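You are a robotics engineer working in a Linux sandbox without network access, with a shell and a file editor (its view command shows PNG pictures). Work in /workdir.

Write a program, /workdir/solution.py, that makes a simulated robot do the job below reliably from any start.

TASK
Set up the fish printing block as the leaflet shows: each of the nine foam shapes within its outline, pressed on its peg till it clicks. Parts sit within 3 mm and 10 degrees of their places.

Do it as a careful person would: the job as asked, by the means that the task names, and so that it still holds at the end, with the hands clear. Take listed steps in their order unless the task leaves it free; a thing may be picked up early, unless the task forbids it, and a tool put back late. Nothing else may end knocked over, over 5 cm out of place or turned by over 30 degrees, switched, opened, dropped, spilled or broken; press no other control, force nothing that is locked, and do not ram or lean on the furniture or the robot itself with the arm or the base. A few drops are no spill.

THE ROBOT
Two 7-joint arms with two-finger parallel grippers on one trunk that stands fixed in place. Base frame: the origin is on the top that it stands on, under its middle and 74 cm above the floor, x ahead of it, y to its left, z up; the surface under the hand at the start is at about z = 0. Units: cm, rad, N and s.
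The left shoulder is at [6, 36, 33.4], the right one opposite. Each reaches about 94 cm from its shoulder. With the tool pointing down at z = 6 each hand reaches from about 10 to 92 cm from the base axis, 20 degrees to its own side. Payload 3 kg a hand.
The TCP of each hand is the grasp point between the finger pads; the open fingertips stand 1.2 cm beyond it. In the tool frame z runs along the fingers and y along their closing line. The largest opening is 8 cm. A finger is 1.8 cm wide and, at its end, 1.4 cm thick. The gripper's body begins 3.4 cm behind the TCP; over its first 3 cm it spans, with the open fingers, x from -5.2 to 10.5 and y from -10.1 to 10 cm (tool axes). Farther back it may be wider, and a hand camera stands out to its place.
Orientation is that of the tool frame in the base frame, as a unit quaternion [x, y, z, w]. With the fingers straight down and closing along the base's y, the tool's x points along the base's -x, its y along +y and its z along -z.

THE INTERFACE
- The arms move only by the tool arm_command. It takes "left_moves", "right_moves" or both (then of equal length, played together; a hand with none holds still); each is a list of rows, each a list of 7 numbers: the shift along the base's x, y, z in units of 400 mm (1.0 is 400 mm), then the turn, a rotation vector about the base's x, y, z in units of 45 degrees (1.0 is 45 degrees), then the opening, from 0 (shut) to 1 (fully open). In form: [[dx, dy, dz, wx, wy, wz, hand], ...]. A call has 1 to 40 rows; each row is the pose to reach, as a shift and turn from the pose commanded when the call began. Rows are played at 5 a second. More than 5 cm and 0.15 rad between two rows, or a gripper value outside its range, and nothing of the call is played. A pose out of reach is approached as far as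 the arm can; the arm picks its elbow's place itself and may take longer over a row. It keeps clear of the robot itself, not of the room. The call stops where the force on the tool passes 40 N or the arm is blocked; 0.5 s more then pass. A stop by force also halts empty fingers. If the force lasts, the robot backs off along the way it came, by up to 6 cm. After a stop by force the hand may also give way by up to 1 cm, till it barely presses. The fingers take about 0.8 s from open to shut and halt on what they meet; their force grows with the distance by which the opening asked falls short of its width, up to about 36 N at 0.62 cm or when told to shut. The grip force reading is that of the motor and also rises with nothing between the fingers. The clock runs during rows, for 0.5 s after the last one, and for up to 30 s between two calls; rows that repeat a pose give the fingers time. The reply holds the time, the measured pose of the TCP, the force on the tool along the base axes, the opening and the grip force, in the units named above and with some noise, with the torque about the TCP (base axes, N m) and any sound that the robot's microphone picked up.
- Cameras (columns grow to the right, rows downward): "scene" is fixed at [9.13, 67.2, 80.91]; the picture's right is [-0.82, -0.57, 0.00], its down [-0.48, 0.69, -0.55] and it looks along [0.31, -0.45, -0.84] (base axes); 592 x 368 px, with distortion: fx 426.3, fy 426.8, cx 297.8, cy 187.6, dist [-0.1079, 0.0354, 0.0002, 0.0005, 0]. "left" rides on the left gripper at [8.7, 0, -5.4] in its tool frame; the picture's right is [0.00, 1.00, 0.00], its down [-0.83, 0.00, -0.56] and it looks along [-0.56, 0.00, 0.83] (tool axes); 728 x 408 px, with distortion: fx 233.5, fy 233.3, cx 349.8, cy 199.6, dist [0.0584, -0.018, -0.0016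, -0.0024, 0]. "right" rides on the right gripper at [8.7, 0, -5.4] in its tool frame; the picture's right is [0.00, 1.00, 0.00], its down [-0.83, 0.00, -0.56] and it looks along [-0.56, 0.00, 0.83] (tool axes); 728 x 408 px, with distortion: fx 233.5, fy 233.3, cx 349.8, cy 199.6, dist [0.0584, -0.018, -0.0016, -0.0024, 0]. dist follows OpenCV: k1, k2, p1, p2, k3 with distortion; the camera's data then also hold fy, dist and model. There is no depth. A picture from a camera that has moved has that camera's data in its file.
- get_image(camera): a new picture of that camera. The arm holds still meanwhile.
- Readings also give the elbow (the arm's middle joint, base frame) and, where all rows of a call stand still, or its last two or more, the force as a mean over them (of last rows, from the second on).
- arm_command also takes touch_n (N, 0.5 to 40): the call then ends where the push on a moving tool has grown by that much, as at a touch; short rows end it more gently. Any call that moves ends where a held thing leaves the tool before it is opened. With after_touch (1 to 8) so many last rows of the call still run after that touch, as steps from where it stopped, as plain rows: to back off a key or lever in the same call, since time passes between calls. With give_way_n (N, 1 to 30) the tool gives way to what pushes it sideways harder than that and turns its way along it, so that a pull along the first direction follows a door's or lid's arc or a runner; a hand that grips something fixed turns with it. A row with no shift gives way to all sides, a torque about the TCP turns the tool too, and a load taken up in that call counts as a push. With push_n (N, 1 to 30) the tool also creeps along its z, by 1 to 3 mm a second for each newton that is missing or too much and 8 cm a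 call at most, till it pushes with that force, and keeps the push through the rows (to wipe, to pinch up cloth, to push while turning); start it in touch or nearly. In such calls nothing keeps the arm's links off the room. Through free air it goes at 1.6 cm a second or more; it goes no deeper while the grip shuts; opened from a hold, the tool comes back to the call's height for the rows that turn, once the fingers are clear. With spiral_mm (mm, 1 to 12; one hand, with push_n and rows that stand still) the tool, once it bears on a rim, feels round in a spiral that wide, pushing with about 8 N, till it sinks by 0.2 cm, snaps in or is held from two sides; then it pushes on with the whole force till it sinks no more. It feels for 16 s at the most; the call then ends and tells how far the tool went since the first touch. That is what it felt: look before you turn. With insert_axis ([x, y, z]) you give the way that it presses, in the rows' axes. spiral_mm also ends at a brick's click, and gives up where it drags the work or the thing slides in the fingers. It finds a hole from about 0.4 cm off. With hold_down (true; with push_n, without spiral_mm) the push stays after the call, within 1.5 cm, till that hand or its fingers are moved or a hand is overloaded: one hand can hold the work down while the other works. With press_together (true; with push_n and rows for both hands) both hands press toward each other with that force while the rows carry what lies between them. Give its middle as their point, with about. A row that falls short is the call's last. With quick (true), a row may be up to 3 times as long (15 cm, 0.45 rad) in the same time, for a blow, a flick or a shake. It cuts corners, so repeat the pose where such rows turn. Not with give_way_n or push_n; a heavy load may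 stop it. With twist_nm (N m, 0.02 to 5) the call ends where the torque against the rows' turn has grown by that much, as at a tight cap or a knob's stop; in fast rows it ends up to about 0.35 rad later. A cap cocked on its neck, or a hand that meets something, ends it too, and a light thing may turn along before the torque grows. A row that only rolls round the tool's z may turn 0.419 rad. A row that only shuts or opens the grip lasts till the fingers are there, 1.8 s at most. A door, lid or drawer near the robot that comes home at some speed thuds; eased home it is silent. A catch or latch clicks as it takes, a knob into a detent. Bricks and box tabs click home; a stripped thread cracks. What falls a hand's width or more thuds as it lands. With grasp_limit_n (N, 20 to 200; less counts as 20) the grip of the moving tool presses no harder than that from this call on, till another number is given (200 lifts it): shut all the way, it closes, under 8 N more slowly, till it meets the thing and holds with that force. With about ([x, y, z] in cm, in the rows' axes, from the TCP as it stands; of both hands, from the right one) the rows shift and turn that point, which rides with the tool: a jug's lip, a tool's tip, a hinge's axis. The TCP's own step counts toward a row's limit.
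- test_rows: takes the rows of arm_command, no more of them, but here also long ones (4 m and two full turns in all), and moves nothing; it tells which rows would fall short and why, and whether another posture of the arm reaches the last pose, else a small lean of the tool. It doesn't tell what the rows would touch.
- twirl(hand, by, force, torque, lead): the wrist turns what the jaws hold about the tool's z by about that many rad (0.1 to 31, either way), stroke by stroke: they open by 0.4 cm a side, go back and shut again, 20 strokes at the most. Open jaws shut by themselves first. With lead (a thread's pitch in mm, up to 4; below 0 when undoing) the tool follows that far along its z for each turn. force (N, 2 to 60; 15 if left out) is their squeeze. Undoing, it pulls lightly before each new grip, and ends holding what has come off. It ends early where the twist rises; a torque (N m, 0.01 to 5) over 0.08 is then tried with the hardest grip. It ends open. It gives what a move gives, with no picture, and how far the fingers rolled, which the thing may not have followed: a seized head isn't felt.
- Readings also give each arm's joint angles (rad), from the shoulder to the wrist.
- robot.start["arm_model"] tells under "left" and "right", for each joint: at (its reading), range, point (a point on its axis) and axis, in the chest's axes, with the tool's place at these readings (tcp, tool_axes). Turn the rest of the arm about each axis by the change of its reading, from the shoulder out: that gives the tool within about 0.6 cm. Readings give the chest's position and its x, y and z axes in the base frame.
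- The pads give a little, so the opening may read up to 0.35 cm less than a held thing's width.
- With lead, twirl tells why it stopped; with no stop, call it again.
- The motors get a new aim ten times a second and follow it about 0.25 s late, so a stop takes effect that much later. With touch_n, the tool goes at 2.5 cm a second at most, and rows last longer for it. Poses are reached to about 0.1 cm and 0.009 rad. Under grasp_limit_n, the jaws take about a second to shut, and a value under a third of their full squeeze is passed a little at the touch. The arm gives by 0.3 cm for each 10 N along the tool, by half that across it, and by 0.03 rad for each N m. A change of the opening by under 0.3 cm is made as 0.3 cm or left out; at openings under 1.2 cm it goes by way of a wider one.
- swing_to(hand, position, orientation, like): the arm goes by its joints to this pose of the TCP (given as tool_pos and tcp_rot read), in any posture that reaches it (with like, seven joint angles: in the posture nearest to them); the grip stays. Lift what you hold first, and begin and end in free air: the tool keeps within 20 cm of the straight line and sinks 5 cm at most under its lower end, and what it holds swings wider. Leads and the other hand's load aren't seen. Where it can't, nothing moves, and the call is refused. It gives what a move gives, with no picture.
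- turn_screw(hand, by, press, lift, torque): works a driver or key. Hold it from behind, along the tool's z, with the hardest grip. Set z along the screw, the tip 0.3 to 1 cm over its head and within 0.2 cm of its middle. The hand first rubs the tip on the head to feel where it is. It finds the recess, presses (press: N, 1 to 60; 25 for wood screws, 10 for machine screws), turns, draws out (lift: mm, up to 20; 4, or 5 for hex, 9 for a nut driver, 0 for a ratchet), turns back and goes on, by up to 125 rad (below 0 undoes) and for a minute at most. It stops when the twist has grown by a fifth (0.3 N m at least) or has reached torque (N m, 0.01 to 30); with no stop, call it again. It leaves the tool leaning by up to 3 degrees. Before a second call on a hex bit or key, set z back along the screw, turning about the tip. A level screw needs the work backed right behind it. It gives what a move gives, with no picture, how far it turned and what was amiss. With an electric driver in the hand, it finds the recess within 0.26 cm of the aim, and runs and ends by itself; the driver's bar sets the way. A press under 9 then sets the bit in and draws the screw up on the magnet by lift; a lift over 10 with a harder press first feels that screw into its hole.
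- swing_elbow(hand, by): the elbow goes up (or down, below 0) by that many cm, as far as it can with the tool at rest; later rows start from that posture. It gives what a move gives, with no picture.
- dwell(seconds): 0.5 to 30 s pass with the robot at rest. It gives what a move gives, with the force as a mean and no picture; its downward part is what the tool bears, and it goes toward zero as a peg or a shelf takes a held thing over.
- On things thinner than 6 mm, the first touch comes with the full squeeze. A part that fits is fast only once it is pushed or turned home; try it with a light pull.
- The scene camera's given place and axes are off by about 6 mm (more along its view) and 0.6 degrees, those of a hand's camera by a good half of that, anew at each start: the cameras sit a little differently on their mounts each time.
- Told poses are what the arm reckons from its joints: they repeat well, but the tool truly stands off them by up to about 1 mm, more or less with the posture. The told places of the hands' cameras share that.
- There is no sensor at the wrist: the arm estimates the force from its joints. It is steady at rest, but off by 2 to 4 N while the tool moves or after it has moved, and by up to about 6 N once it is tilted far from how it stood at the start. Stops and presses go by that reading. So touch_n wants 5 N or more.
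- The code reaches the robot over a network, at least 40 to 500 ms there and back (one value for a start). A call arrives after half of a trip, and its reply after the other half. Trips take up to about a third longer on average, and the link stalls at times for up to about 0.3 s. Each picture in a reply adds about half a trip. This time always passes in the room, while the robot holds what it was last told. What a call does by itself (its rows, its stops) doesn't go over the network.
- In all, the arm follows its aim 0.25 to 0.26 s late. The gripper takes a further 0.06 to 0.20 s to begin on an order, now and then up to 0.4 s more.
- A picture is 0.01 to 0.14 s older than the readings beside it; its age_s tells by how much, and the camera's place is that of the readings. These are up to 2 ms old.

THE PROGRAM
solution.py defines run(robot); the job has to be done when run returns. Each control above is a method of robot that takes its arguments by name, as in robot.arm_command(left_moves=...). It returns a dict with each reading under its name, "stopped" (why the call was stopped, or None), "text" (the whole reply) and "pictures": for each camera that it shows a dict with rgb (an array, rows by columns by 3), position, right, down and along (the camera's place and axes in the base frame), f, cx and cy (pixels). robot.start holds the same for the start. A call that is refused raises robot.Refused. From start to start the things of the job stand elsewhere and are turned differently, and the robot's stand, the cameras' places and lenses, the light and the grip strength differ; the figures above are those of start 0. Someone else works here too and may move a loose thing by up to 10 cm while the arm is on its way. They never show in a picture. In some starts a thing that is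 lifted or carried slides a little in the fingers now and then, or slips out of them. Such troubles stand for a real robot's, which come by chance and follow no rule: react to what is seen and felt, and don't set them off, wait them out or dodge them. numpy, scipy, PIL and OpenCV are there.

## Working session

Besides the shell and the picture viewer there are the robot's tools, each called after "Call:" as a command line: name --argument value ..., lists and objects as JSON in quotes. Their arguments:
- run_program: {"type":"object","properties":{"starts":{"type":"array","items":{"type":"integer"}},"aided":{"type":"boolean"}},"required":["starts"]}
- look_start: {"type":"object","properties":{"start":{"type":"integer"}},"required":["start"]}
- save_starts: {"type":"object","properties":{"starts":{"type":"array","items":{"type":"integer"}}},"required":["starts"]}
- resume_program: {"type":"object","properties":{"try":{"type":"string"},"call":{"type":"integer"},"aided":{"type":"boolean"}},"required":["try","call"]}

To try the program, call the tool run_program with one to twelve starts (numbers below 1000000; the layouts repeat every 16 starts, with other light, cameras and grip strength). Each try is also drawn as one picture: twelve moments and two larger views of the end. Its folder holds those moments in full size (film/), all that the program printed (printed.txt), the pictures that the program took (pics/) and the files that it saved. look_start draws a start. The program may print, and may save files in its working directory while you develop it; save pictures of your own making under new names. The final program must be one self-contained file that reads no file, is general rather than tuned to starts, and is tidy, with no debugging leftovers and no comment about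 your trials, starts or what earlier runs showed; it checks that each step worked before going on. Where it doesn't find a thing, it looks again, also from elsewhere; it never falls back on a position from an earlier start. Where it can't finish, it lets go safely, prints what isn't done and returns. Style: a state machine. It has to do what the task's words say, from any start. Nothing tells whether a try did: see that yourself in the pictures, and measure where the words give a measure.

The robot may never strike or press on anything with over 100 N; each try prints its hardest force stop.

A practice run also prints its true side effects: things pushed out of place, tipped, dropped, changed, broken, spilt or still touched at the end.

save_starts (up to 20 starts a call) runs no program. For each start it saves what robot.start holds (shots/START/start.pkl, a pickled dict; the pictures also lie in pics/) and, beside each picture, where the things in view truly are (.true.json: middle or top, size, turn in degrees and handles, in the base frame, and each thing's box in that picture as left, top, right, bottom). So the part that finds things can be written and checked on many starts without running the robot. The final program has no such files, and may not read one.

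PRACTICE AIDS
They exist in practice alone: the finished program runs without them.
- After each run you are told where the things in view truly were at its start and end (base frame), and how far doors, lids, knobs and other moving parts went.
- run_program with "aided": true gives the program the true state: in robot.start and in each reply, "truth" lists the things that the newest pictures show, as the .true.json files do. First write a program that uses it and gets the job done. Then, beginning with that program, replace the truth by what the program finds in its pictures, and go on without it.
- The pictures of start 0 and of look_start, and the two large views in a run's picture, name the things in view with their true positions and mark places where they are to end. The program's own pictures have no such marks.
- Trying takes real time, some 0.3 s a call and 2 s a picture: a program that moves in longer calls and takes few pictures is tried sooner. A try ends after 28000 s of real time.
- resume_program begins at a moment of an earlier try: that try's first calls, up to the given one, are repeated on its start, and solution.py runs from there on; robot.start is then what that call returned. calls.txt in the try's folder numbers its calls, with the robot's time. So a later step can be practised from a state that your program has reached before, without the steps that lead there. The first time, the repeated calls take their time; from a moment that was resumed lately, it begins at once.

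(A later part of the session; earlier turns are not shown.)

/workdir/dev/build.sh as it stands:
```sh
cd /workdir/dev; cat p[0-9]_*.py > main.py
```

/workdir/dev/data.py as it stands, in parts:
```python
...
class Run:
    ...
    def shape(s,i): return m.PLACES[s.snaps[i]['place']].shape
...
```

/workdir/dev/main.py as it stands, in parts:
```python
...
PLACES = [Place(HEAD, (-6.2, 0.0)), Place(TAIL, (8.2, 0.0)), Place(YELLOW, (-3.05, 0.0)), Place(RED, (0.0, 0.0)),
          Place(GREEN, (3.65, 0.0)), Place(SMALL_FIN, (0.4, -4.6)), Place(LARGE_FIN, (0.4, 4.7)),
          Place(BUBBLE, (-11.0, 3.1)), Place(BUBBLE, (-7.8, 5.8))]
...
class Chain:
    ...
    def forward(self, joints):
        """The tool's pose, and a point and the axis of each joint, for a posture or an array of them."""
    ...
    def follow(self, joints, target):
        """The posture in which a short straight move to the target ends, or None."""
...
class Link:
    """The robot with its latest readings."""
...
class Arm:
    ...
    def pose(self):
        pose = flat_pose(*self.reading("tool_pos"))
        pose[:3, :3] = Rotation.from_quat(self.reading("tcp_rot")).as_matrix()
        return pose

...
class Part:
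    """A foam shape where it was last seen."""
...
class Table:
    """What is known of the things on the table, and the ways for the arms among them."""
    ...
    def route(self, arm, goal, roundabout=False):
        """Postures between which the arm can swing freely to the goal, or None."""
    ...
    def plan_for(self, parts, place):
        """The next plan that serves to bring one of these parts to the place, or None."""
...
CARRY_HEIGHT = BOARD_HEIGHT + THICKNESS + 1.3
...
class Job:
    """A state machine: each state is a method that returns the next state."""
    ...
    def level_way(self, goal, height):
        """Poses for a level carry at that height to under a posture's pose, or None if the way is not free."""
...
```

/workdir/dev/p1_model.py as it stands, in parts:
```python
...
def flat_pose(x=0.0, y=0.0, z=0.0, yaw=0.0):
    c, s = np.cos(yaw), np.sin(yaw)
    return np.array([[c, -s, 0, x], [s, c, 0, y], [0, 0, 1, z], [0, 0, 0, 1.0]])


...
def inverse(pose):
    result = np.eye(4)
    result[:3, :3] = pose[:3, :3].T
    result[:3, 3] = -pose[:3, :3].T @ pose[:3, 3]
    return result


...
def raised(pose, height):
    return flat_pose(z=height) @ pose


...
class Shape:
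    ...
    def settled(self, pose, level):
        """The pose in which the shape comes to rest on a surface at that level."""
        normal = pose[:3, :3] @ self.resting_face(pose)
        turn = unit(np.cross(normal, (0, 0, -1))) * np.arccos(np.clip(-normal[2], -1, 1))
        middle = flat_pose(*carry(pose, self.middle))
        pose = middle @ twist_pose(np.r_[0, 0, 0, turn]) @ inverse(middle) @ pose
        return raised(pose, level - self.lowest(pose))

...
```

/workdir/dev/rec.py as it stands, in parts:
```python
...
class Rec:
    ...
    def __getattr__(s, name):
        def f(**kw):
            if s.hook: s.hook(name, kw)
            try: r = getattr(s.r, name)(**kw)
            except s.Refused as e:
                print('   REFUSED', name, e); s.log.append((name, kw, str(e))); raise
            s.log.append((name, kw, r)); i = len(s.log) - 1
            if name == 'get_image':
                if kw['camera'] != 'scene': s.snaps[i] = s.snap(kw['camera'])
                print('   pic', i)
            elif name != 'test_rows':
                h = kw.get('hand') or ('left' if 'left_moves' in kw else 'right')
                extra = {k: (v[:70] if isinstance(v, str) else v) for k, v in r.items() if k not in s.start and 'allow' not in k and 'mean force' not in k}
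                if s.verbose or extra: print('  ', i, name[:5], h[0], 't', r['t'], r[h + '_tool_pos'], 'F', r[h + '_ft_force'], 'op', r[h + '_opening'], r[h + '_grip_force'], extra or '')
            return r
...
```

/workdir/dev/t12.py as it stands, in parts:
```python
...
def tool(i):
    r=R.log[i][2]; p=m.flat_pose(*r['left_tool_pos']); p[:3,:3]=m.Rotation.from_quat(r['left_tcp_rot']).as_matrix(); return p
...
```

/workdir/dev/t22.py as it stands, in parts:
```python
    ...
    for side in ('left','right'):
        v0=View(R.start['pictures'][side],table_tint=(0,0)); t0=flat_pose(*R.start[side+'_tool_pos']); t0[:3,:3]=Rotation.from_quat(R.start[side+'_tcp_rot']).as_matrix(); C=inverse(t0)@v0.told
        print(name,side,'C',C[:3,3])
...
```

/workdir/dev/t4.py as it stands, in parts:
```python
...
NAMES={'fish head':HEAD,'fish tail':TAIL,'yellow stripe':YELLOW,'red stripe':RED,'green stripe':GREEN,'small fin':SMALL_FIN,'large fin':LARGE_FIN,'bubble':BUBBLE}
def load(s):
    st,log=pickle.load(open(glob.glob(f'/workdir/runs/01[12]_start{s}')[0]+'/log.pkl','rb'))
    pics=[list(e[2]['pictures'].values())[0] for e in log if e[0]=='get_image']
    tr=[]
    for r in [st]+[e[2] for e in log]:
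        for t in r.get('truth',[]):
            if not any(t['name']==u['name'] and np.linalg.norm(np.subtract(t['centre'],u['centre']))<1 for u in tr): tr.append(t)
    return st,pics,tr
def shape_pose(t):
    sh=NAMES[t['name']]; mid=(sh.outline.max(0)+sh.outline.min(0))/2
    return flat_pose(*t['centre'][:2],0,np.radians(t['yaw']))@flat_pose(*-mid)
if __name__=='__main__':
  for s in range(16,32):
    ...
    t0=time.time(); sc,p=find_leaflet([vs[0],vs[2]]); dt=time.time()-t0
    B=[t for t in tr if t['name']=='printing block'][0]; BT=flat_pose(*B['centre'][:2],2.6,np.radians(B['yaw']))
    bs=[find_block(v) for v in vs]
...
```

```bash
cd /workdir/dev; cat > t8.py <<'EOF'
from t4 import *
class R: pass
def world(s):
    st,pics,tr=load(s); r=R(); r.start=st; link=Link(r); arms=[Arm(link,h) for h in ('left','right')]; T=Table(arms)
    for a in arms: put(link,a,a.rest)
    L=[t for t in tr if 'leaflet' in t['name']][0]; T.leaflet=flat_pose(*L['centre'][:2],0,np.radians(L['yaw']+90))@flat_pose(-19.3/2)
    B=[t for t in tr if t['name']=='printing block'][0]; T.block=flat_pose(*B['centre'][:2],2.6,np.radians(B['yaw']))
    T.loose=[Part(NAMES[t['name']],shape_pose(t)) for t in tr if t['name'] in NAMES]
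    return link,T
def put(link,a,q):
    P=a.chain.forward(q)[0]
    link.readings[a.side+'_joint angles']=q; link.readings[a.side+'_tool_pos']=P[:3,3]; link.readings[a.side+'_tcp_rot']=Rotation.from_matrix(P[:3,:3]).as_quat()
def lean(t): return np.arctan2(-t[2,0],-t[2,2])
if __name__=='__main__':
  for s in map(int,sys.argv[1:]) if sys.argv[1:] else range(16,32):
    link,T=world(s); t0=time.time(); print('---',s,T.block[:2,3].round(),len(T.loose))
    J=Job.__new__(Job); J.table=T; J.link=link; J.arms=T.arms
    for pl in PLACES:
      for k in range(3):
        parts=[p for p in T.loose if p.shape is pl.shape]
        t1=time.time(); p=T.plan_for(parts,pl); t1=time.time()-t1
        if p is None: print('   NO PLAN',pl.shape.name,parts[0].pose[:2,3].round()); part=parts[0]; break
        a=p.arm; J.arm=a; part=p.part
        r1=T.route(a,p.pick.above); put(link,a,p.pick.joints)
        up=raised(p.pick.tool,CARRY_HEIGHT); q=a.chain.follow(p.pick.joints,up); put(link,a,q)
        T.loose.remove(part); rows=J.level_way(p.put.above,up[2,3]); r2=T.route(a,p.put.above); put(link,a,p.put.above); r3=T.route(a,a.rest); put(link,a,a.rest)
        c=p.pick.cost+p.put.cost+p.grip.cost
        if c>2 or p.aside or None in (r1,r2,r3) or rows is None or t1>2: print('  ',pl.shape.name,part.shape.name,part.pose[:2,3].round(),a.side,'aside' if p.aside else '','c %.1f %.1f %.1f'%(p.pick.cost,p.put.cost,p.grip.cost),'%.1fs'%t1,'lean %.1f %.1f'%(lean(p.pick.tool),lean(p.put.tool)),[r and len(r) for r in (r1,r2,r3)],'glide',None if rows is None else len(rows),p.put.tool[:2,3].round())
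        if not p.aside: break
        part.pose=part.shape.settled(p.put.tool@inverse(p.grip.tool),0); T.loose.append(part)
      if part in T.loose: T.loose.remove(part)
      T.covered.append(pl)
    print('   %.1fs'%(time.time()-t0))
EOF
sh build.sh; timeout 560 python t8.py
```

```text
--- 16 [26.  5.] 9
   tail tail [26. 45.] left aside c 0.0 0.1 2.9 2.7s lean -0.6 -0.6 [1, 1, 1] glide 14 [44. 15.]
   red stripe red stripe [ 18. -22.] left aside c 0.8 0.0 1.2 1.3s lean -0.3 -0.3 [1, 1, 1] glide None [ 41. -27.]
   small fin small fin [30. 39.] right  c 0.8 0.4 0.0 0.1s lean -0.0 -0.0 [1, 2, 1] glide None [29.  1.]
   bubble bubble [ 28. -20.] left  c 0.0 1.2 0.0 0.9s lean -0.0 -0.0 [1, 2, 2] glide None [17.  6.]
   7.4s
--- 17 [23.  0.] 9
   tail tail [18. 29.] right aside c 1.2 0.0 2.9 2.9s lean 0.3 0.3 [1, 2, 2] glide 17 [38. 15.]
   yellow stripe yellow stripe [46. 11.] right aside c 1.5 0.0 0.5 0.5s lean -0.0 -0.0 [1, 1, 1] glide 6 [38. 15.]
   small fin small fin [16. 20.] right aside c 1.6 0.1 1.2 2.7s lean -0.3 -0.3 [1, 2, 1] glide 18 [38. 21.]
   large fin large fin [ 27. -37.] right aside c 0.0 0.0 2.4 1.4s lean -0.6 -0.6 [1, 1, 1] glide 6 [ 41. -27.]
   10.8s
--- 18 [38.  1.] 9
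   3.6s
--- 19 [37.  1.] 9
   bubble bubble [ 30. -39.] left  c 1.4 0.2 0.0 0.9s lean -0.0 -0.0 [1, 2, 1] glide None [44.  8.]
   3.3s
--- 20 [26. -2.] 9
   tail tail [62. 23.] left  c 0.3 0.1 0.5 0.1s lean -0.0 -0.0 [1, 2, 1] glide None [ 21. -11.]
   red stripe red stripe [ 49. -41.] right  c 2.5 0.6 0.0 0.1s lean -0.0 -0.0 [1, 2, 1] glide 19 [26. -2.]
   green stripe green stripe [17. 22.] right aside c 0.1 0.1 2.9 1.8s lean 0.3 0.3 [1, 1, 1] glide 7 [38. 21.]
   small fin small fin [30. 33.] right  c 0.2 0.7 0.0 0.1s lean -0.0 -0.0 [1, 2, 1] glide None [21. -0.]
   bubble bubble [ 24. -36.] left aside c 0.3 0.0 1.4 2.0s lean 0.3 0.3 [1, 2, 2] glide 7 [ 41. -27.]
   6.6s
--- 21 [25. 10.] 9
   head head [ 49. -20.] left aside c 0.1 0.1 1.6 0.7s lean -0.0 -0.0 [1, 1, 1] glide 6 [41. -6.]
   bubble bubble [ 51. -28.] right  c 2.4 0.2 0.0 0.4s lean -0.0 -0.0 [1, 2, 1] glide None [16. 10.]
   3.3s
--- 22 [31. -2.] 9
   tail tail [14. 26.] left aside c 0.2 0.0 4.2 3.6s lean -0.9 -0.9 [1, 2, 1] glide 13 [41. 27.]
   tail tail [40. 28.] right  c 0.0 0.9 0.0 0.1s lean 0.0 -0.0 [2, 1, 1] glide None [ 33. -11.]
   red stripe red stripe [48. -5.] left aside c 0.6 0.0 0.5 0.5s lean -0.0 -0.0 [1, 1, 1] glide 8 [ 38. -24.]
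   green stripe green stripe [47.  4.] right aside c 0.6 0.0 1.6 0.6s lean -0.0 -0.0 [1, 1, 2] glide 8 [44. 27.]
   bubble bubble [ 27. -34.] left  c 1.1 0.8 0.0 1.5s lean -0.0 -0.0 [2, 1, 1] glide None [33.  9.]
   bubble bubble [10. -9.] left  c 2.2 0.4 0.0 0.5s lean -0.0 -0.0 [1, 1, 1] glide 11 [36.  6.]
   8.0s
--- 23 [25.  2.] 9
   bubble bubble [ 60. -19.] right aside c 1.1 0.1 1.4 1.9s lean 0.3 0.3 [1, 2, 1] glide None [ 44. -18.]
   4.6s
--- 24 [34. -7.] 9
   head head [ 52. -29.] right  c 1.7 0.7 0.5 0.1s lean -0.0 -0.0 [1, 1, 1] glide None [35. -2.]
   red stripe red stripe [ 41. -40.] right aside c 0.0 0.1 1.2 0.7s lean -0.3 -0.3 [1, 1, 1] glide 4 [ 41. -30.]
   small fin small fin [16. -6.] left  c 0.6 0.1 0.0 0.1s lean -0.0 -0.0 [1, 2, 1] glide None [29. -7.]
   3.5s
--- 25 [ 26. -13.] 9
   red stripe red stripe [ 26. -29.] left  c 0.5 0.0 0.0 0.1s lean -0.0 -0.0 [1, 2, 1] glide None [ 26. -13.]
   bubble bubble [ 29. -38.] left aside c 0.1 0.0 1.2 6.2s lean -0.3 -0.3 [1, 1, 1] glide 19 [35.  3.]
   bubble bubble [ 28. -46.] right aside c 0.4 0.0 1.4 3.2s lean 0.3 0.3 [1, 1, 1] glide 19 [35.  3.]
   12.8s
--- 26 [34. -6.] 9
   head head [ 35. -31.] left  c 0.0 0.7 0.0 0.1s lean -0.0 -0.0 [2, 2, 1] glide None [28. -3.]
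   yellow stripe yellow stripe [19. 25.] right aside c 0.2 0.1 1.9 0.9s lean 0.3 0.3 [1, 1, 1] glide 7 [35. 15.]
   red stripe red stripe [ 34. -47.] right aside c 0.3 0.0 1.2 0.6s lean -0.3 -0.3 [1, 2, 1] glide None [38. 12.]
   green stripe green stripe [33. 39.] right aside c 0.4 0.0 1.2 0.5s lean -0.3 -0.3 [2, 1, 1] glide 7 [38. 21.]
   small fin small fin [11. -7.] left aside c 1.3 0.1 1.9 1.6s lean 0.3 0.3 [1, 1, 1] glide 12 [35. 15.]
   large fin large fin [ 23. -27.] left aside c 0.2 0.1 1.2 0.7s lean -0.3 -0.3 [1, 2, 1] glide 15 [38. 12.]
   bubble bubble [ 11. -20.] left aside c 0.4 0.2 1.4 1.7s lean 0.3 0.3 [1, 1, 1] glide 15 [38. 12.]
   9.7s
--- 27 [ 36. -15.] 9
   head head [ 51. -13.] left aside c 1.0 0.9 1.6 1.0s lean -0.0 -0.0 [2, 1, 1] glide None [38. 18.]
   tail tail [51. 27.] left  c 0.4 0.0 0.0 0.1s lean -0.0 -0.0 [1, 2, 1] glide None [ 36. -23.]
   4.5s
--- 28 [30. -4.] 9
   large fin large fin [ 24. -29.] left  c 0.6 0.2 0.0 0.1s lean -0.0 -0.0 [1, 2, 1] glide None [26. -8.]
   bubble bubble [ 54. -14.] left aside c 1.8 0.0 1.4 2.7s lean 0.3 0.3 [2, 1, 1] glide None [ 41. -27.]
   6.1s
--- 29 [27.  4.] 9
   tail tail [52. 43.] left  c 0.4 0.4 0.0 0.1s lean -0.0 -0.0 [1, 2, 1] glide None [22. -3.]
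   red stripe red stripe [ 46. -12.] left aside c 0.7 0.0 2.0 1.1s lean -0.0 -0.0 [2, 1, 1] glide 4 [38. -9.]
   small fin small fin [38. 46.] left  c 1.1 1.0 0.0 0.1s lean -0.0 -0.0 [2, 2, 1] glide 16 [22.  6.]
   bubble bubble [ 54. -33.] right  c 0.3 0.0 0.0 1.4s lean -0.0 -0.0 [1, 2, 2] glide None [36. 11.]
   4.5s
--- 30 [40. 10.] 9
   head head [ 45. -32.] left  c 0.2 0.1 0.0 0.1s lean -0.0 -0.0 [2, 2, 1] glide None [47. 10.]
   small fin small fin [16. 19.] right aside c 0.1 0.0 1.2 1.4s lean -0.3 -0.3 [1, 2, 1] glide None [41. 27.]
   4.4s
--- 31 [22. -9.] 9
   yellow stripe yellow stripe [28. 16.] right aside c 0.0 0.0 0.0 0.6s lean -0.0 -0.0 [1, 1, 1] glide 6 [38. 12.]
   red stripe red stripe [ 34. -42.] right  c 1.9 1.2 0.0 0.1s lean -0.0 -0.0 [2, 1, 2] glide 24 [22. -9.]
   large fin large fin [ 27. -35.] left aside c 0.8 0.2 1.2 0.8s lean -0.3 -0.3 [1, 1, 1] glide 9 [ 38. -27.]
   3.8s
```

Call:
run_program --starts '[4,5]' --aided true

```text
start 4: the program ran to its end; ended at 451 s after 321 calls; force stops 1, the hardest at 40 N; side effects: none; picture: runs/016_start4/film.png
truly, at the start (base frame, cm): printing block middle [26.0, -2.1, 1.7], turned -121.0 degrees; fish head middle [27.5, -29.2, 0.9], turned 83.0 degrees; yellow stripe middle [48.3, 18.4, 0.9], turned -164.0 degrees; red stripe middle [49.1, -40.6, 0.9], turned -48.0 degrees; green stripe middle [17.2, 22.2, 0.9], turned -150.0 degrees; fish tail middle [62.2, 22.7, 0.9], turned 100.0 degrees; large fin middle [34.3, -35.0, 0.9], turned -78.0 degrees; small fin middle [30.3, 32.7, 0.9], turned 135.0 degrees; bubble middle [23.7, -36.5, 0.9], turned -97.0 degrees; bubble middle [49.0, -16.6, 0.9], turned 48.0 degrees; printing block leaflet middle [66.4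, -11.4, 13.3], turned -91.0 degrees
truly, at the end (base frame, cm): printing block middle [26.0, -2.2, 1.7], turned -121.0 degrees; fish head middle [29.5, 3.5, 3.5], turned -121.0 degrees; yellow stripe middle [27.6, 0.5, 3.5], turned -122.0 degrees; red stripe middle [26.0, -2.2, 3.5], turned 59.0 degrees; green stripe middle [24.1, -5.3, 3.5], turned -121.0 degrees; fish tail middle [21.8, -9.2, 3.5], turned -120.0 degrees; large fin middle [29.8, -4.9, 3.5], turned -121.0 degrees; small fin middle [21.9, -0.1, 3.5], turned 60.0 degrees; bubble middle [35.0, 1.5, 3.5], turned -78.0 degrees; bubble middle [34.4, 5.6, 3.5], turned 47.0 degrees
4, 4.92] F [0.6, 2.4, 4.5] op 2.51 43.7 {'stops so far': '1, the hardest at 40 N'}
 429.5 s  lowered [ 0.03 -0.02  0.69] push 4.5
   305 arm_c l t 431.1 [34.98, 1.53, 4.92] F [-0.4, 0.0, 0.1] op 3.1 0.1 {'stops so far': '1, the hardest at 40 N'}
   306 arm_c l t 432.1 [34.99, 1.56, 6.69] F [0.6, -0.2, -1.3] op 3.1 0.0 {'stops so far': '1, the hardest at 40 N'}
   307 arm_c l t 433.6 [34.98, 1.56, 10.74] F [0.1, 0.4, -0.5] op 7.95 0.0 {'stops so far': '1, the hardest at 40 N'}
 433.6 s  check_seat
   pic 308
 433.6 s  seat: share 0.50 [ 0.04  0.12 -0.03] [-3.9  2.6  0. ]
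 433.6 s  press
   309 arm_c l t 435.5 [35.02, 1.47, 7.46] F [-1.0, 1.8, -0.1] op 0.0 34.2 {'stops so far': '1, the hardest at 40 N'}
   310 arm_c l t 437.5 [35.05, 1.57, 5.65] F [0.4, 2.3, 3.4] op 0.0 34.4 {'stops so far': '1, the hardest at 40 N'}
   311 arm_c l t 438.3 [35.06, 1.55, 5.64] F [1.6, 3.4, 6.3] op 0.0 34.0 {'stops so far': '1, the hardest at 40 N'}
   312 arm_c l t 439.1 [35.06, 1.55, 5.63] F [0.5, 5.3, 11.6] op 0.0 34.3 {'stops so far': '1, the hardest at 40 N'}
   313 arm_c l t 439.9 [35.06, 1.54, 5.62] F [-0.3, 6.0, 14.5] op 0.0 34.1 {'stops so far': '1, the hardest at 40 N'}
   314 arm_c l t 440.8 [35.06, 1.59, 5.52] F [-1.8, 7.0, 18.3] op 0.0 33.7 {'heard': 'snap', 'stops so far': '1, the hardest at 40 N'}
 440.8 s  pressed: snap push 18.3 height 0.07
   315 arm_c l t 441.9 [35.04, 1.6, 6.27] F [0.3, 1.0, -1.8] op 0.0 33.9 {'stops so far': '1, the hardest at 40 N'}
   316 arm_c l t 443.4 [34.98, 1.64, 12.5] F [0.9, 0.1, -2.8] op 7.99 0.1 {'stops so far': '1, the hardest at 40 N'}
 443.4 s  choose
 443.4 s  inspect
   317 swing l t 445.1 [30.11, -2.12, 17.26] F [0.1, 2.1, -1.8] op 7.99 0.0 {'stops so far': '1, the hardest at 40 N'}
   pic 318
 445.1 s  head: share 0.69 [ 0.01 -0.01] 0.3
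 445.1 s  tail: share 0.59 [ 0.04 -0.05] 0.5
 445.1 s  yellow stripe: share 0.49 [-0.1  -0.03] -0.6
 445.1 s  red stripe: share 1.00 [ 0.02 -0.03] 0.0
 445.1 s  green stripe: share 0.52 [ 0.14 -0.04] -0.7
 445.1 s  small fin: share 0.69 [-0.02 -0.03] -1.1
 445.1 s  large fin: share 0.44 [0.08 0.14] -1.9
 445.1 s  bubble: share 0.38 [-0.01 -0.02] 0.0
 445.1 s  bubble: share 0.64 [-0.01  0.  ] 0.0
 445.1 s  finish
   319 swing l t 447.9 [47.69, 22.7, 34.54] F [-0.1, 0.1, -1.3] op 7.99 0.0 {'stops so far': '1, the hardest at 40 N'}
   320 swing l t 450.5 [39.03, 51.03, 50.01] F [0.0, 1.0, -2.2] op 7.99 0.1 {'stops so far': '1, the hardest at 40 N'}
 450.5 s  All nine shapes are pressed home.

start 5: the program ran to its end; ended at 508 s after 360 calls; force stops 1, the hardest at 40 N; side effects: none; picture: runs/016_start5/film.png
truly, at the start (base frame, cm): printing block middle [25.4, 9.5, 1.7], turned 35.0 degrees; fish head middle [49.1, -19.2, 0.9], turned -47.0 degrees; yellow stripe middle [46.4, 30.5, 0.9], turned -140.0 degrees; red stripe middle [37.6, -19.5, 0.9], turned 164.0 degrees; green stripe middle [29.6, 29.8, 0.9], turned -132.0 degrees; fish tail middle [46.7, 14.1, 0.9], turned -90.0 degrees; large fin middle [41.5, -33.2, 0.9], turned 41.0 degrees; small fin middle [38.6, 29.2, 0.9], turned -7.0 degrees; bubble middle [22.0, -17.3, 0.9], turned 146.0 degrees; bubble middle [51.0, -27.5, 0.9], turned 46.0 degrees; printing block leaflet middle [66.7, -5.3, 13.3], turned -95.0 degrees
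truly, at the end (base frame, cm): printing block middle [25.4, 9.6, 1.7], turned 35.0 degrees; fish head middle [19.9, 5.8, 3.5], turned 35.0 degrees; yellow stripe middle [22.9, 7.8, 3.5], turned 35.0 degrees; red stripe middle [25.4, 9.6, 3.5], turned -145.0 degrees; green stripe middle [28.4, 11.6, 3.5], turned 34.0 degrees; fish tail middle [32.2, 14.2, 3.5], turned 35.0 degrees; large fin middle [23.1, 13.7, 3.5], turned -145.0 degrees; small fin middle [28.4, 6.0, 3.5], turned 35.0 degrees; bubble middle [14.6, 5.9, 3.5], turned 101.0 degrees; bubble middle [15.7, 9.9, 3.5], turned 77.0 degrees
st at 40 N'}
 487.2 s  check_seat
   pic 343
 487.2 s  seat: share 0.90 [-0.04  0.21  0.21] [ 8.1  1.  -0.5]
 487.2 s  press
   344 arm_c r t 489.5 [28.38, 6.0, 7.58] F [-1.6, 1.4, 1.3] op 0.0 27.4 {'stops so far': '1, the hardest at 40 N'}
   345 arm_c r t 491.6 [28.39, 5.98, 5.61] F [-1.9, 0.3, 0.2] op 0.0 26.7 {'stops so far': '1, the hardest at 40 N'}
   346 arm_c r t 492.4 [28.38, 5.99, 5.56] F [-3.3, -1.2, 4.9] op 0.0 27.2 {'stops so far': '1, the hardest at 40 N'}
   347 arm_c r t 493.2 [28.37, 6.0, 5.56] F [-4.5, -0.3, 7.4] op 0.0 28.2 {'stops so far': '1, the hardest at 40 N'}
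   348 arm_c r t 494.0 [28.37, 6.01, 5.56] F [-5.3, -1.6, 12.3] op 0.0 27.9 {'stops so far': '1, the hardest at 40 N'}
   349 arm_c r t 494.9 [28.38, 6.01, 5.56] F [-6.3, -3.5, 17.1] op 0.0 27.8 {'stops so far': '1, the hardest at 40 N'}
   350 arm_c r t 495.7 [28.38, 6.03, 5.56] F [-6.0, -3.0, 17.3] op 0.0 27.7 {'stops so far': '1, the hardest at 40 N'}
   351 arm_c r t 496.5 [28.4, 6.03, 5.54] F [-8.2, -6.9, 25.9] op 0.0 27.1 {'stops so far': '1, the hardest at 40 N'}
   352 arm_c r t 497.4 [28.4, 6.05, 5.54] F [-8.7, -7.4, 28.4] op 0.0 26.9 {'stops so far': '1, the hardest at 40 N'}
   353 arm_c r t 498.2 [28.4, 6.06, 5.54] F [-8.9, -8.4, 31.1] op 0.0 27.6 {'stops so far': '1, the hardest at 40 N'}
 498.2 s  pressed: None push 31.1 height -0.02
   354 arm_c r t 499.4 [28.42, 5.91, 5.76] F [-2.0, 0.5, -1.4] op 0.0 27.4 {'stops so far': '1, the hardest at 40 N'}
   355 arm_c r t 500.8 [28.39, 5.93, 12.59] F [-1.1, -0.2, -2.1] op 8.0 0.1 {'stops so far': '1, the hardest at 40 N'}
 500.8 s  choose
 500.8 s  inspect
   356 swing r t 502.9 [29.54, 9.54, 17.35] F [-0.8, -0.4, -1.2] op 8.0 0.1 {'stops so far': '1, the hardest at 40 N'}
   pic 357
 502.9 s  head: share 0.50 [ 0.08 -0.  ] 0.1
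 502.9 s  tail: share 0.59 [-0.03 -0.04] 0.2
 502.9 s  yellow stripe: share 0.31 [-0.18  0.01] 0.2
 502.9 s  red stripe: share 1.00 [-0.09  0.  ] 0.0
 502.9 s  green stripe: share 0.43 [ 0.09 -0.01] -0.5
 502.9 s  large fin: share 0.69 [-0.09  0.07] 0.6
 502.9 s  bubble: share 0.79 [-0.06 -0.01] -0.0
 502.9 s  bubble: share 0.65 [-0.1   0.03] -0.0
 502.9 s  small fin: share 0.50 [-0.04 -0.11] 1.1
 502.9 s  finish
   358 swing r t 505.8 [49.72, -19.68, 35.63] F [-0.8, -0.5, -1.4] op 8.0 0.0 {'stops so far': '1, the hardest at 40 N'}
   359 swing r t 507.8 [38.96, -50.95, 49.98] F [-0.9, 1.2, -1.8] op 8.0 0.0 {'stops so far': '1, the hardest at 40 N'}
 507.8 s  All nine shapes are pressed home.
```

```bash
cd /workdir; sed -i "s/and 'mean force' not in k}/and 'mean force' not in k and k != 'stops so far'}/" dev/rec.py; for s in 4 5; do echo == $s; grep -v "stops so far': '1, the hardest at 40 N'}$" runs/016_start$s/printed.txt | grep -v "^   pic" | grep -v -E "s  (choose|approach|grasp|carry|align|lower|check_seat|press|set_down|let_go)$" | cut -c1-210; done
```

```text
== 4
   0.0 s  clear_hands
   2.6 s  survey
  16.6 s  calibrate
  27.3 s  mount [-0.27  0.47 -0.27] level -0.01 misfit 0.24 views 4
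  27.3 s  calibrate
  43.4 s  mount [-0.22  0.1  -0.09] level 0.07 misfit 0.30 views 4
  43.4 s  calibrate
  43.4 s  head: left aside False at [ 27.4 -28.9   0.1] grip 0.5 leans -0.00 -0.00
  53.9 s  lying: sure True share 0.74 socket 0.00
  66.6 s  held: share 0.73 [-0.04 -0.08  0.05] [ 0.1 -1.   0.5]
  66.6 s  block moved [ 0.04 -0.03  0.01]
  70.5 s  lowered [-0.   -0.01  0.62] push 5.2
  74.1 s  seat: share 0.88 [0.02 0.04 0.09] [ 0.7 -0.1  0.3]
   54 arm_c l t 80.6 [29.17, 3.08, 5.56] F [-9.1, 12.7, 34.0] op 0.0 32.8 {'heard': 'snap'}
  80.6 s  pressed: snap push 34.0 height 0.05
  83.0 s  tail: left aside False at [62.5 22.4  0.1] grip 0.5 leans -0.00 -0.00
  88.8 s  lying: sure True share 0.87 socket 0.00
  95.3 s  no glide
 101.7 s  held: share 0.71 [ 0.14  0.12 -0.17] [ 0.  -1.7 -0.3]
 101.7 s  block moved [-0.02  0.05  0.04]
 103.0 s  held: share 0.74 [-0.01  0.01  0.01] [-0.3  0.1 -0.4]
 103.0 s  block moved [ 0.04 -0.03 -0.02]
 107.1 s  lowered [ 0.02 -0.01  0.5 ] push 1.6
 110.4 s  seat: share 0.73 [ 0.06 -0.03 -0.01] [-1.1 -1.6  0.7]
   83 arm_c l t 118.5 [21.73, -9.18, 5.55] F [-2.2, 9.3, 21.9] op 0.0 29.8 {'heard': 'snap'}
 118.5 s  pressed: snap push 21.9 height 0.03
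 121.1 s  yellow stripe: right aside False at [48.4 18.4 -0. ] grip 0.0 leans -0.00 -0.00
 131.7 s  lying: sure True share 0.89 socket 0.00
 141.0 s  held: share 0.87 [ 0.02  0.05 -0.02] [ 0.5 -0.5  0.7]
 141.0 s  block moved [-0.01  0.06  0.01]
 145.1 s  lowered [-0.02  0.02  0.42] push 0.6
 148.3 s  seat: share 0.84 [ 0.32  0.01 -0.14] [-1.2 -7.8 -1.3]
   111 arm_c r t 156.2 [27.67, 0.5, 5.55] F [-3.8, -4.8, 19.5] op 0.0 33.5 {'heard': 'snap'}
 156.2 s  pressed: snap push 19.5 height -0.03
 158.9 s  red stripe: right aside False at [ 49.3 -41.1   0.1] grip 0.0 leans -0.00 -0.00
 165.3 s  lying: sure True share 0.84 socket 0.00
 176.2 s  held: share 0.92 [ 0.03  0.08 -0.03] [-0.1 -0.6  0.3]
 176.2 s  block moved [ 0.05 -0.01 -0.  ]
 180.1 s  lowered [0.02 0.06 0.4 ] push 1.9
 183.3 s  seat: share 0.68 [-0.13  0.05  0.04] [ 1.2  3.8 -0.7]
   135 arm_c r t 190.4 [25.97, -2.15, 5.54] F [-4.4, -3.2, 20.1] op 0.0 32.2 {'heard': 'snap'}
 190.4 s  pressed: snap push 20.1 height -0.03
 193.0 s  green stripe: right aside True at [17.3 22.3  0.1] grip 2.9 leans 0.35 0.35
   REFUSED swing_to it found no way there; nothing moved
   REFUSED swing_to it found no way there; nothing moved
   REFUSED swing_to it found no way there; nothing moved
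 198.6 s  Setback in approach: no free way
 198.6 s  recover
 200.5 s  locate
 207.7 s  block found [-0.05  0.01 -0.  ]
 207.7 s  calibrate
 207.7 s  green stripe: right aside True at [17.3 22.2  0.1] grip 2.7 leans -0.30 -0.30
 211.8 s  lying: sure True share 0.72 socket 0.00
 216.8 s  Setback in grasp: the fingers shut to 0.0 cm, not 5.5
 216.8 s  recover
 220.7 s  locate
 226.5 s  block found [ 0.02  0.04 -0.03]
 226.5 s  calibrate
 226.5 s  green stripe: right aside True at [13.5 23.6  0.1] grip 2.7 leans 0.35 0.35
 231.8 s  lying: sure True share 1.00 socket 0.00
 237.7 s  no glide
 250.7 s  green stripe: right aside False at [37.4 21.7  0.1] grip 0.0 leans -0.00 -0.00
 254.6 s  lying: sure True share 1.00 socket 0.00
 264.1 s  held: share 0.88 [ 0.01 -0.01 -0.04] [0.  0.  0.2]
 264.1 s  block moved [ 0.01  0.03 -0.01]
 267.8 s  lowered [-0.02 -0.    0.47] push 1.2
 271.0 s  seat: share 0.66 [ 0.17  0.02 -0.03] [-0.6  4.6 -0.4]
   191 arm_c r t 275.3 [24.13, -5.26, 5.66] F [-1.0, -0.9, 4.0] op 0.0 33.7 {'stopped in row 7 (right hand)': 'the force on the tool changed by as much as was asked; the commanded p'}
   196 arm_c r t 279.3 [24.14, -5.25, 5.52] F [-4.2, -4.5, 23.2] op 0.0 33.7 {'heard': 'snap'}
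 279.3 s  pressed: snap push 23.2 height -0.02
 281.9 s  small fin: right aside False at [30.3 32.7  0.1] grip 0.0 leans -0.00 -0.00
 286.0 s  lying: sure True share 1.00 socket 0.00
 295.4 s  held: share 0.94 [ 0.05  0.07 -0.01] [-0.6  0.6 -2. ]
 295.4 s  block moved [ 0.06  0.01 -0.07]
 299.3 s  lowered [0.01 0.03 0.47] push 1.7
 303.2 s  seat: share 0.76 [-0.09 -0.01  0.26] [-3.8  1.4  0.2]
   220 arm_c r t 310.6 [21.85, -0.12, 5.54] F [0.7, 1.1, 1.0] op 0.0 30.7 {'heard': 'snap', 'stops so far': '1, the hardest at 40 N', 'stopped in row 1 (right hand)': 'the force on the tool passed its limit at 
 310.6 s  pressed: snap push 1.0 height 0.05
 313.1 s  large fin: left aside False at [ 34.3 -35.2   0.1] grip 0.0 leans -0.00 -0.00
 320.3 s  lying: sure True share 1.00 socket 0.00
 329.1 s  held: share 0.83 [0.01 0.02 0.02] [-0.1 -0.3 -0.2]
 329.1 s  block moved [-0.1  -0.04 -0.01]
 333.1 s  lowered [0.03 0.06 0.49] push -0.3
 336.5 s  seat: share 0.84 [0.14 0.18 0.42] [ 2.4 -2.3  1.6]
   241 arm_c l t 340.8 [29.9, -4.96, 5.65] F [-0.2, 0.5, 0.3] op 0.0 34.0 {'stops so far': '1, the hardest at 40 N', 'stopped in row 7 (left hand)': 'the force on the tool changed by as much as was asked; the c
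 346.5 s  pressed: snap push 26.8 height 0.06
 349.1 s  bubble: left aside False at [ 48.8 -16.5   0.1] grip 0.0 leans -0.00 -0.00
 357.5 s  lying: sure True share 0.83 socket 0.00
 365.9 s  held: share 0.45 [ 0.02 -0.04  0.05] [ 0.1  0.1 -0. ]
 365.9 s  block moved [ 0.01 -0.02 -0.02]
 370.0 s  lowered [ 0.03 -0.01  0.76] push 7.3
 371.0 s  held: share 0.48 [ 0.    0.01 -0.01] [-0.3 -0.9 -0. ]
 371.0 s  block moved [ 0.01 -0.01  0.01]
 374.9 s  lowered [-0.01 -0.04  0.43] push 0.4
 378.1 s  seat: share 0.62 [ 0.05 -0.07  0.17] [-5.9 -4.6  0. ]
   273 arm_c l t 382.3 [34.28, 5.59, 5.67] F [0.0, 0.3, 0.3] op 0.0 33.7 {'stops so far': '1, the hardest at 40 N', 'stopped in row 7 (left hand)': 'the force on the tool changed by as much as was asked; the co
 386.4 s  pressed: snap push 17.8 height 0.06
 389.0 s  bubble: left aside True at [ 23.7 -36.5  -0. ] grip 1.4 leans 0.35 0.35
 396.9 s  lying: sure True share 0.89 socket 0.00
 410.6 s  bubble: left aside False at [ 40.9 -27.   -0. ] grip 0.0 leans -0.00 -0.00
 417.3 s  lying: sure True share 0.81 socket 0.00
 425.8 s  held: share 0.59 [ 0.09 -0.01  0.05] [-0.  -0.7 -0. ]
 425.8 s  block moved [-0.03  0.06  0.01]
 429.5 s  lowered [ 0.03 -0.02  0.69] push 4.5
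 433.6 s  seat: share 0.50 [ 0.04  0.12 -0.03] [-3.9  2.6  0. ]
 440.8 s  pressed: snap push 18.3 height 0.07
 443.4 s  inspect
 445.1 s  head: share 0.69 [ 0.01 -0.01] 0.3
 445.1 s  tail: share 0.59 [ 0.04 -0.05] 0.5
 445.1 s  yellow stripe: share 0.49 [-0.1  -0.03] -0.6
 445.1 s  red stripe: share 1.00 [ 0.02 -0.03] 0.0
 445.1 s  green stripe: share 0.52 [ 0.14 -0.04] -0.7
 445.1 s  small fin: share 0.69 [-0.02 -0.03] -1.1
 445.1 s  large fin: share 0.44 [0.08 0.14] -1.9
 445.1 s  bubble: share 0.38 [-0.01 -0.02] 0.0
 445.1 s  bubble: share 0.64 [-0.01  0.  ] 0.0
 445.1 s  finish
 450.5 s  All nine shapes are pressed home.
== 5
   0.0 s  clear_hands
   2.4 s  survey
  15.6 s  calibrate
  26.4 s  mount [-0.11 -0.28 -0.93] level 0.04 misfit 0.27 views 4
  26.4 s  calibrate
  44.7 s  mount [-0.13  0.25  0.61] level 0.11 misfit 0.33 views 4
  44.7 s  calibrate
  44.7 s  head: left aside True at [ 49.5 -19.2   0.1] grip 1.6 leans -0.00 -0.00
  56.9 s  lying: sure True share 0.82 socket 0.00
  72.0 s  head: right aside False at [41. -6.  0.] grip 0.0 leans 0.00 0.00
  81.2 s  lying: sure True share 0.93 socket 0.00
  91.8 s  held: share 0.84 [ 0.01 -0.08  0.06] [-0.  -0.8 -1. ]
  91.8 s  block moved [-0.02  0.07  0.03]
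  95.7 s  lowered [0.04 0.01 0.67] push 5.0
  99.6 s  seat: share 0.95 [-0.03  0.01  0.12] [2.1 0.2 0. ]
   69 arm_c r t 107.5 [20.33, 6.04, 5.54] F [-1.8, -5.5, 20.8] op 0.0 27.3 {'heard': 'snap'}
 107.5 s  pressed: snap push 20.8 height -0.12
 110.2 s  tail: right aside False at [46.9 14.4  0.1] grip 0.0 leans -0.00 -0.00
 113.6 s  lying: sure True share 0.95 socket 0.00
 125.9 s  held: share 0.92 [ 0.07 -0.01 -0.01] [-0.2 -0.4 -0.3]
 125.9 s  block moved [-0.03 -0.14  0.04]
 130.0 s  lowered [ 0.01 -0.02  0.39] push -0.7
 133.4 s  seat: share 0.79 [-0.03  0.1   0.04] [1.7 0.8 0.2]
   95 arm_c r t 142.7 [32.25, 14.13, 5.54] F [-3.9, -8.8, 21.1] op 0.0 17.7 {'heard': 'snap'}
 142.7 s  pressed: snap push 21.1 height -0.08
 145.4 s  yellow stripe: right aside False at [46.4 30.4  0.1] grip 0.0 leans -0.00 -0.00
 148.7 s  lying: sure True share 0.97 socket 0.00
 162.8 s  held: share 0.84 [ 0.03 -0.21 -0.08] [-0.4 -1.5  7.3]
 162.8 s  block moved [-0.03  0.06  0.02]
 164.1 s  held: share 0.87 [ 0. -0.  0.] [-0.  -0.1  0.1]
 164.1 s  block moved [ 0.01  0.03 -0.  ]
 168.0 s  lowered [0.01 0.02 0.51] push 2.8
 171.4 s  seat: share 0.99 [-0.04  0.01  0.1 ] [0.1 0.9 0.1]
   123 arm_c r t 179.4 [22.91, 7.75, 5.52] F [-3.4, -7.3, 22.1] op 0.0 24.9 {'heard': 'snap'}
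 179.4 s  pressed: snap push 22.1 height -0.11
 182.8 s  red stripe: right aside False at [ 38.  -19.5   0.1] grip 0.0 leans -0.00 -0.00
 188.0 s  lying: sure True share 0.85 socket 0.00
 197.6 s  glide fell short
 202.3 s  held: share 0.86 [-0.05  0.01 -0.01] [-0.3  0.5  0.7]
 202.3 s  block moved [ 0.   -0.05 -0.  ]
 203.6 s  held: share 0.52 [-0.03  0.   -0.02] [ 0.5  0.3 -0.7]
 203.6 s  block moved [0.08 0.06 0.01]
 207.5 s  lowered [ 0.   -0.03  0.35] push 1.4
 210.9 s  seat: share 0.67 [ 0.06  0.02 -0.  ] [1.1 5.3 1.1]
   153 arm_c r t 219.6 [25.43, 9.58, 5.51] F [-0.8, -5.8, 18.0] op 0.0 26.3 {'heard': 'snap'}
 219.6 s  pressed: snap push 18.0 height -0.10
 223.0 s  green stripe: right aside False at [29.5 29.8  0.1] grip 0.0 leans -0.00 -0.00
 225.3 s  lying: sure True share 0.56 socket 0.00
 239.1 s  glide fell short
 243.7 s  held: share 0.93 [ 0.01 -0.03 -0.  ] [-0.2 -0.3  0.2]
 243.7 s  block moved [-0.03 -0.04 -0.01]
 244.9 s  held: share 0.88 [-0.   -0.01 -0.  ] [-0.   0.1  0.1]
 244.9 s  block moved [-0.    0.04  0.02]
 248.9 s  lowered [-0.03 -0.06  0.42] push -0.4
 252.1 s  seat: share 0.64 [-0.2   0.02 -0.11] [ 0.3  3.8 -0.7]
   183 arm_c r t 260.0 [28.38, 11.58, 5.54] F [-3.3, -7.5, 19.3] op 0.0 27.1 {'heard': 'snap'}
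 260.0 s  pressed: snap push 19.3 height -0.05
 262.7 s  small fin: right aside False at [38.7 29.2  0.1] grip 0.0 leans -0.00 -0.00
 266.0 s  lying: sure True share 1.00 socket 0.00
 274.5 s  held: share 0.79 [ 0.09 -0.05 -0.26] [-0.4 -0.5  0.6]
 274.5 s  block moved [ 0.    0.03 -0.05]
 278.3 s  lowered [-0.02 -0.01  0.49] push -2.1
 282.0 s  seat: share 0.97 [0.05 0.07 0.15] [ 2.4 -1.5 -0.6]
   208 arm_c r t 290.8 [28.39, 5.99, 5.53] F [-2.5, -6.9, 19.8] op 0.0 27.5 {'heard': 'snap'}
 290.8 s  pressed: snap push 19.8 height -0.09
 293.4 s  large fin: right aside False at [ 41.7 -33.2   0.1] grip 0.0 leans -0.00 -0.00
 299.3 s  lying: sure True share 0.88 socket 0.00
 313.5 s  held: share 0.94 [ 0.04 -0.03  0.01] [-0.1 -0.  -0.2]
 313.5 s  block moved [ 0.05  0.05 -0.01]
 317.5 s  lowered [0.   0.04 0.45] push 1.0
 320.7 s  seat: share 0.66 [0.08 0.04 0.07] [-5.   0.4 -0.1]
   236 arm_c r t 330.4 [23.19, 13.62, 5.51] F [-4.5, -11.6, 26.6] op 0.0 26.3 {'heard': 'snap'}
 330.4 s  pressed: snap push 26.6 height -0.09
 333.0 s  bubble: left aside False at [ 22.2 -17.2   0.1] grip 0.0 leans -0.00 -0.00
 344.9 s  lying: sure True share 0.89 socket 0.00
 353.5 s  glide fell short
 360.3 s  held: share 0.79 [ 0.1  -0.03  0.04] [0.2 0.1 0. ]
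 360.3 s  block moved [-0.08 -0.02 -0.03]
 361.9 s  held: share 0.77 [-0.    0.02 -0.01] [ 0.1  0.1 -0. ]
 361.9 s  block moved [-0.04  0.   -0.  ]
 365.9 s  lowered [ 0.   -0.03  0.46] push -1.3
 370.1 s  seat: share 0.71 [ 0.22 -0.21  0.5 ] [ 0.8 -2.   0. ]
   265 arm_c l t 374.3 [14.57, 5.8, 5.67] F [-1.9, 1.0, 0.8] op 0.0 27.4 {'stopped in row 7 (left hand)': 'the force on the tool changed by as much as was asked; the commanded p'}
   267 arm_c l t 376.1 [14.55, 5.84, 5.56] F [-1.9, -0.9, -2.6] op 0.0 0.4 {'heard': 'snap', 'stops so far': '1, the hardest at 40 N', 'stopped in row 1 (left hand)': 'the force on the tool passed its limit at 
 376.1 s  pressed: snap push -2.6 height 0.04
 378.7 s  bubble: right aside False at [ 51.  -27.5   0.1] grip 0.0 leans -0.00 -0.00
 385.0 s  lying: sure True share 0.83 socket 0.00
 390.9 s  no glide
 397.9 s  held: share 0.66 [-0.03  0.15 -0.06] [-0.3 -0.4  0. ]
 397.9 s  block moved [ 0.11  0.12 -0.02]
 399.2 s  held: share 0.64 [-0.01  0.    0.  ] [0.  0.4 0. ]
 399.2 s  block moved [-0.04 -0.05  0.06]
 403.1 s  lowered [ 0.01 -0.02  0.66] push 4.6
 406.7 s  seat: share 0.51 [0.05 0.04 0.05] [-5.5  4.   0. ]
   292 arm_c r t 410.9 [15.72, 9.92, 5.69] F [-1.3, -0.2, 0.3] op 0.0 23.9 {'stops so far': '1, the hardest at 40 N', 'stopped in row 7 (right hand)': 'the force on the tool changed by as much as was asked; the
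 415.0 s  pressed: snap push 17.5 height -0.04
 417.6 s  inspect
 419.4 s  head: share 0.47 [ 0.12 -0.  ] 0.1
 419.4 s  tail: share 0.57 [-0.   -0.05] 0.3
 419.4 s  yellow stripe: share 0.33 [-0.14  0.01] -0.0
 419.4 s  red stripe: share 1.00 [-0.03  0.  ] 0.2
 419.4 s  green stripe: share 0.52 [ 0.14 -0.01] -0.3
 419.4 s  small fin: share 0.22 [ 0.03 -0.16] 1.7
 419.4 s  The small fin does not show in its outline.
 419.4 s  large fin: share 0.43 [-0.01  0.15] -1.6
 419.4 s  bubble: share 0.66 [-0.06  0.01] 0.0
 419.4 s  bubble: share 0.61 [-0.07  0.04] 0.0
 419.4 s  examine
 437.2 s  examined: views 4 share 0.75 at [28.39  5.94  3.6 ] tilt 2 low 2.69
 437.2 s  return_to_peg
 445.7 s  seat: share 0.84 [-0.04  0.19  0.19] [ 7.9  1.7 -0.8]
 456.6 s  pressed: None push 33.1 height 0.01
 459.2 s  inspect
 461.2 s  head: share 0.53 [ 0.12 -0.01] -0.1
 461.2 s  tail: share 0.56 [ 0.   -0.04] 0.1
 461.2 s  yellow stripe: share 0.31 [-0.14 -0.01] 0.1
 461.2 s  red stripe: share 1.00 [-0.03  0.  ] 0.1
 461.2 s  green stripe: share 0.46 [ 0.14 -0.01] -0.4
 461.2 s  large fin: share 0.37 [0.01 0.17] -2.0
 461.2 s  bubble: share 0.66 [-0.07  0.01] 0.0
 461.2 s  bubble: share 0.68 [-0.07  0.04] 0.0
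 461.2 s  small fin: share 0.22 [ 0.04 -0.17] 1.5
 461.2 s  The small fin does not show in its outline.
 461.2 s  examine
 478.9 s  examined: views 4 share 0.81 at [28.39  5.97  3.6 ] tilt 3 low 2.65
 478.9 s  return_to_peg
 487.2 s  seat: share 0.90 [-0.04  0.21  0.21] [ 8.1  1.  -0.5]
 498.2 s  pressed: None push 31.1 height -0.02
 500.8 s  inspect
 502.9 s  head: share 0.50 [ 0.08 -0.  ] 0.1
 502.9 s  tail: share 0.59 [-0.03 -0.04] 0.2
 502.9 s  yellow stripe: share 0.31 [-0.18  0.01] 0.2
 502.9 s  red stripe: share 1.00 [-0.09  0.  ] 0.0
 502.9 s  green stripe: share 0.43 [ 0.09 -0.01] -0.5
 502.9 s  large fin: share 0.69 [-0.09  0.07] 0.6
 502.9 s  bubble: share 0.79 [-0.06 -0.01] -0.0
 502.9 s  bubble: share 0.65 [-0.1   0.03] -0.0
 502.9 s  small fin: share 0.50 [-0.04 -0.11] 1.1
 502.9 s  finish
 507.8 s  All nine shapes are pressed home.
```

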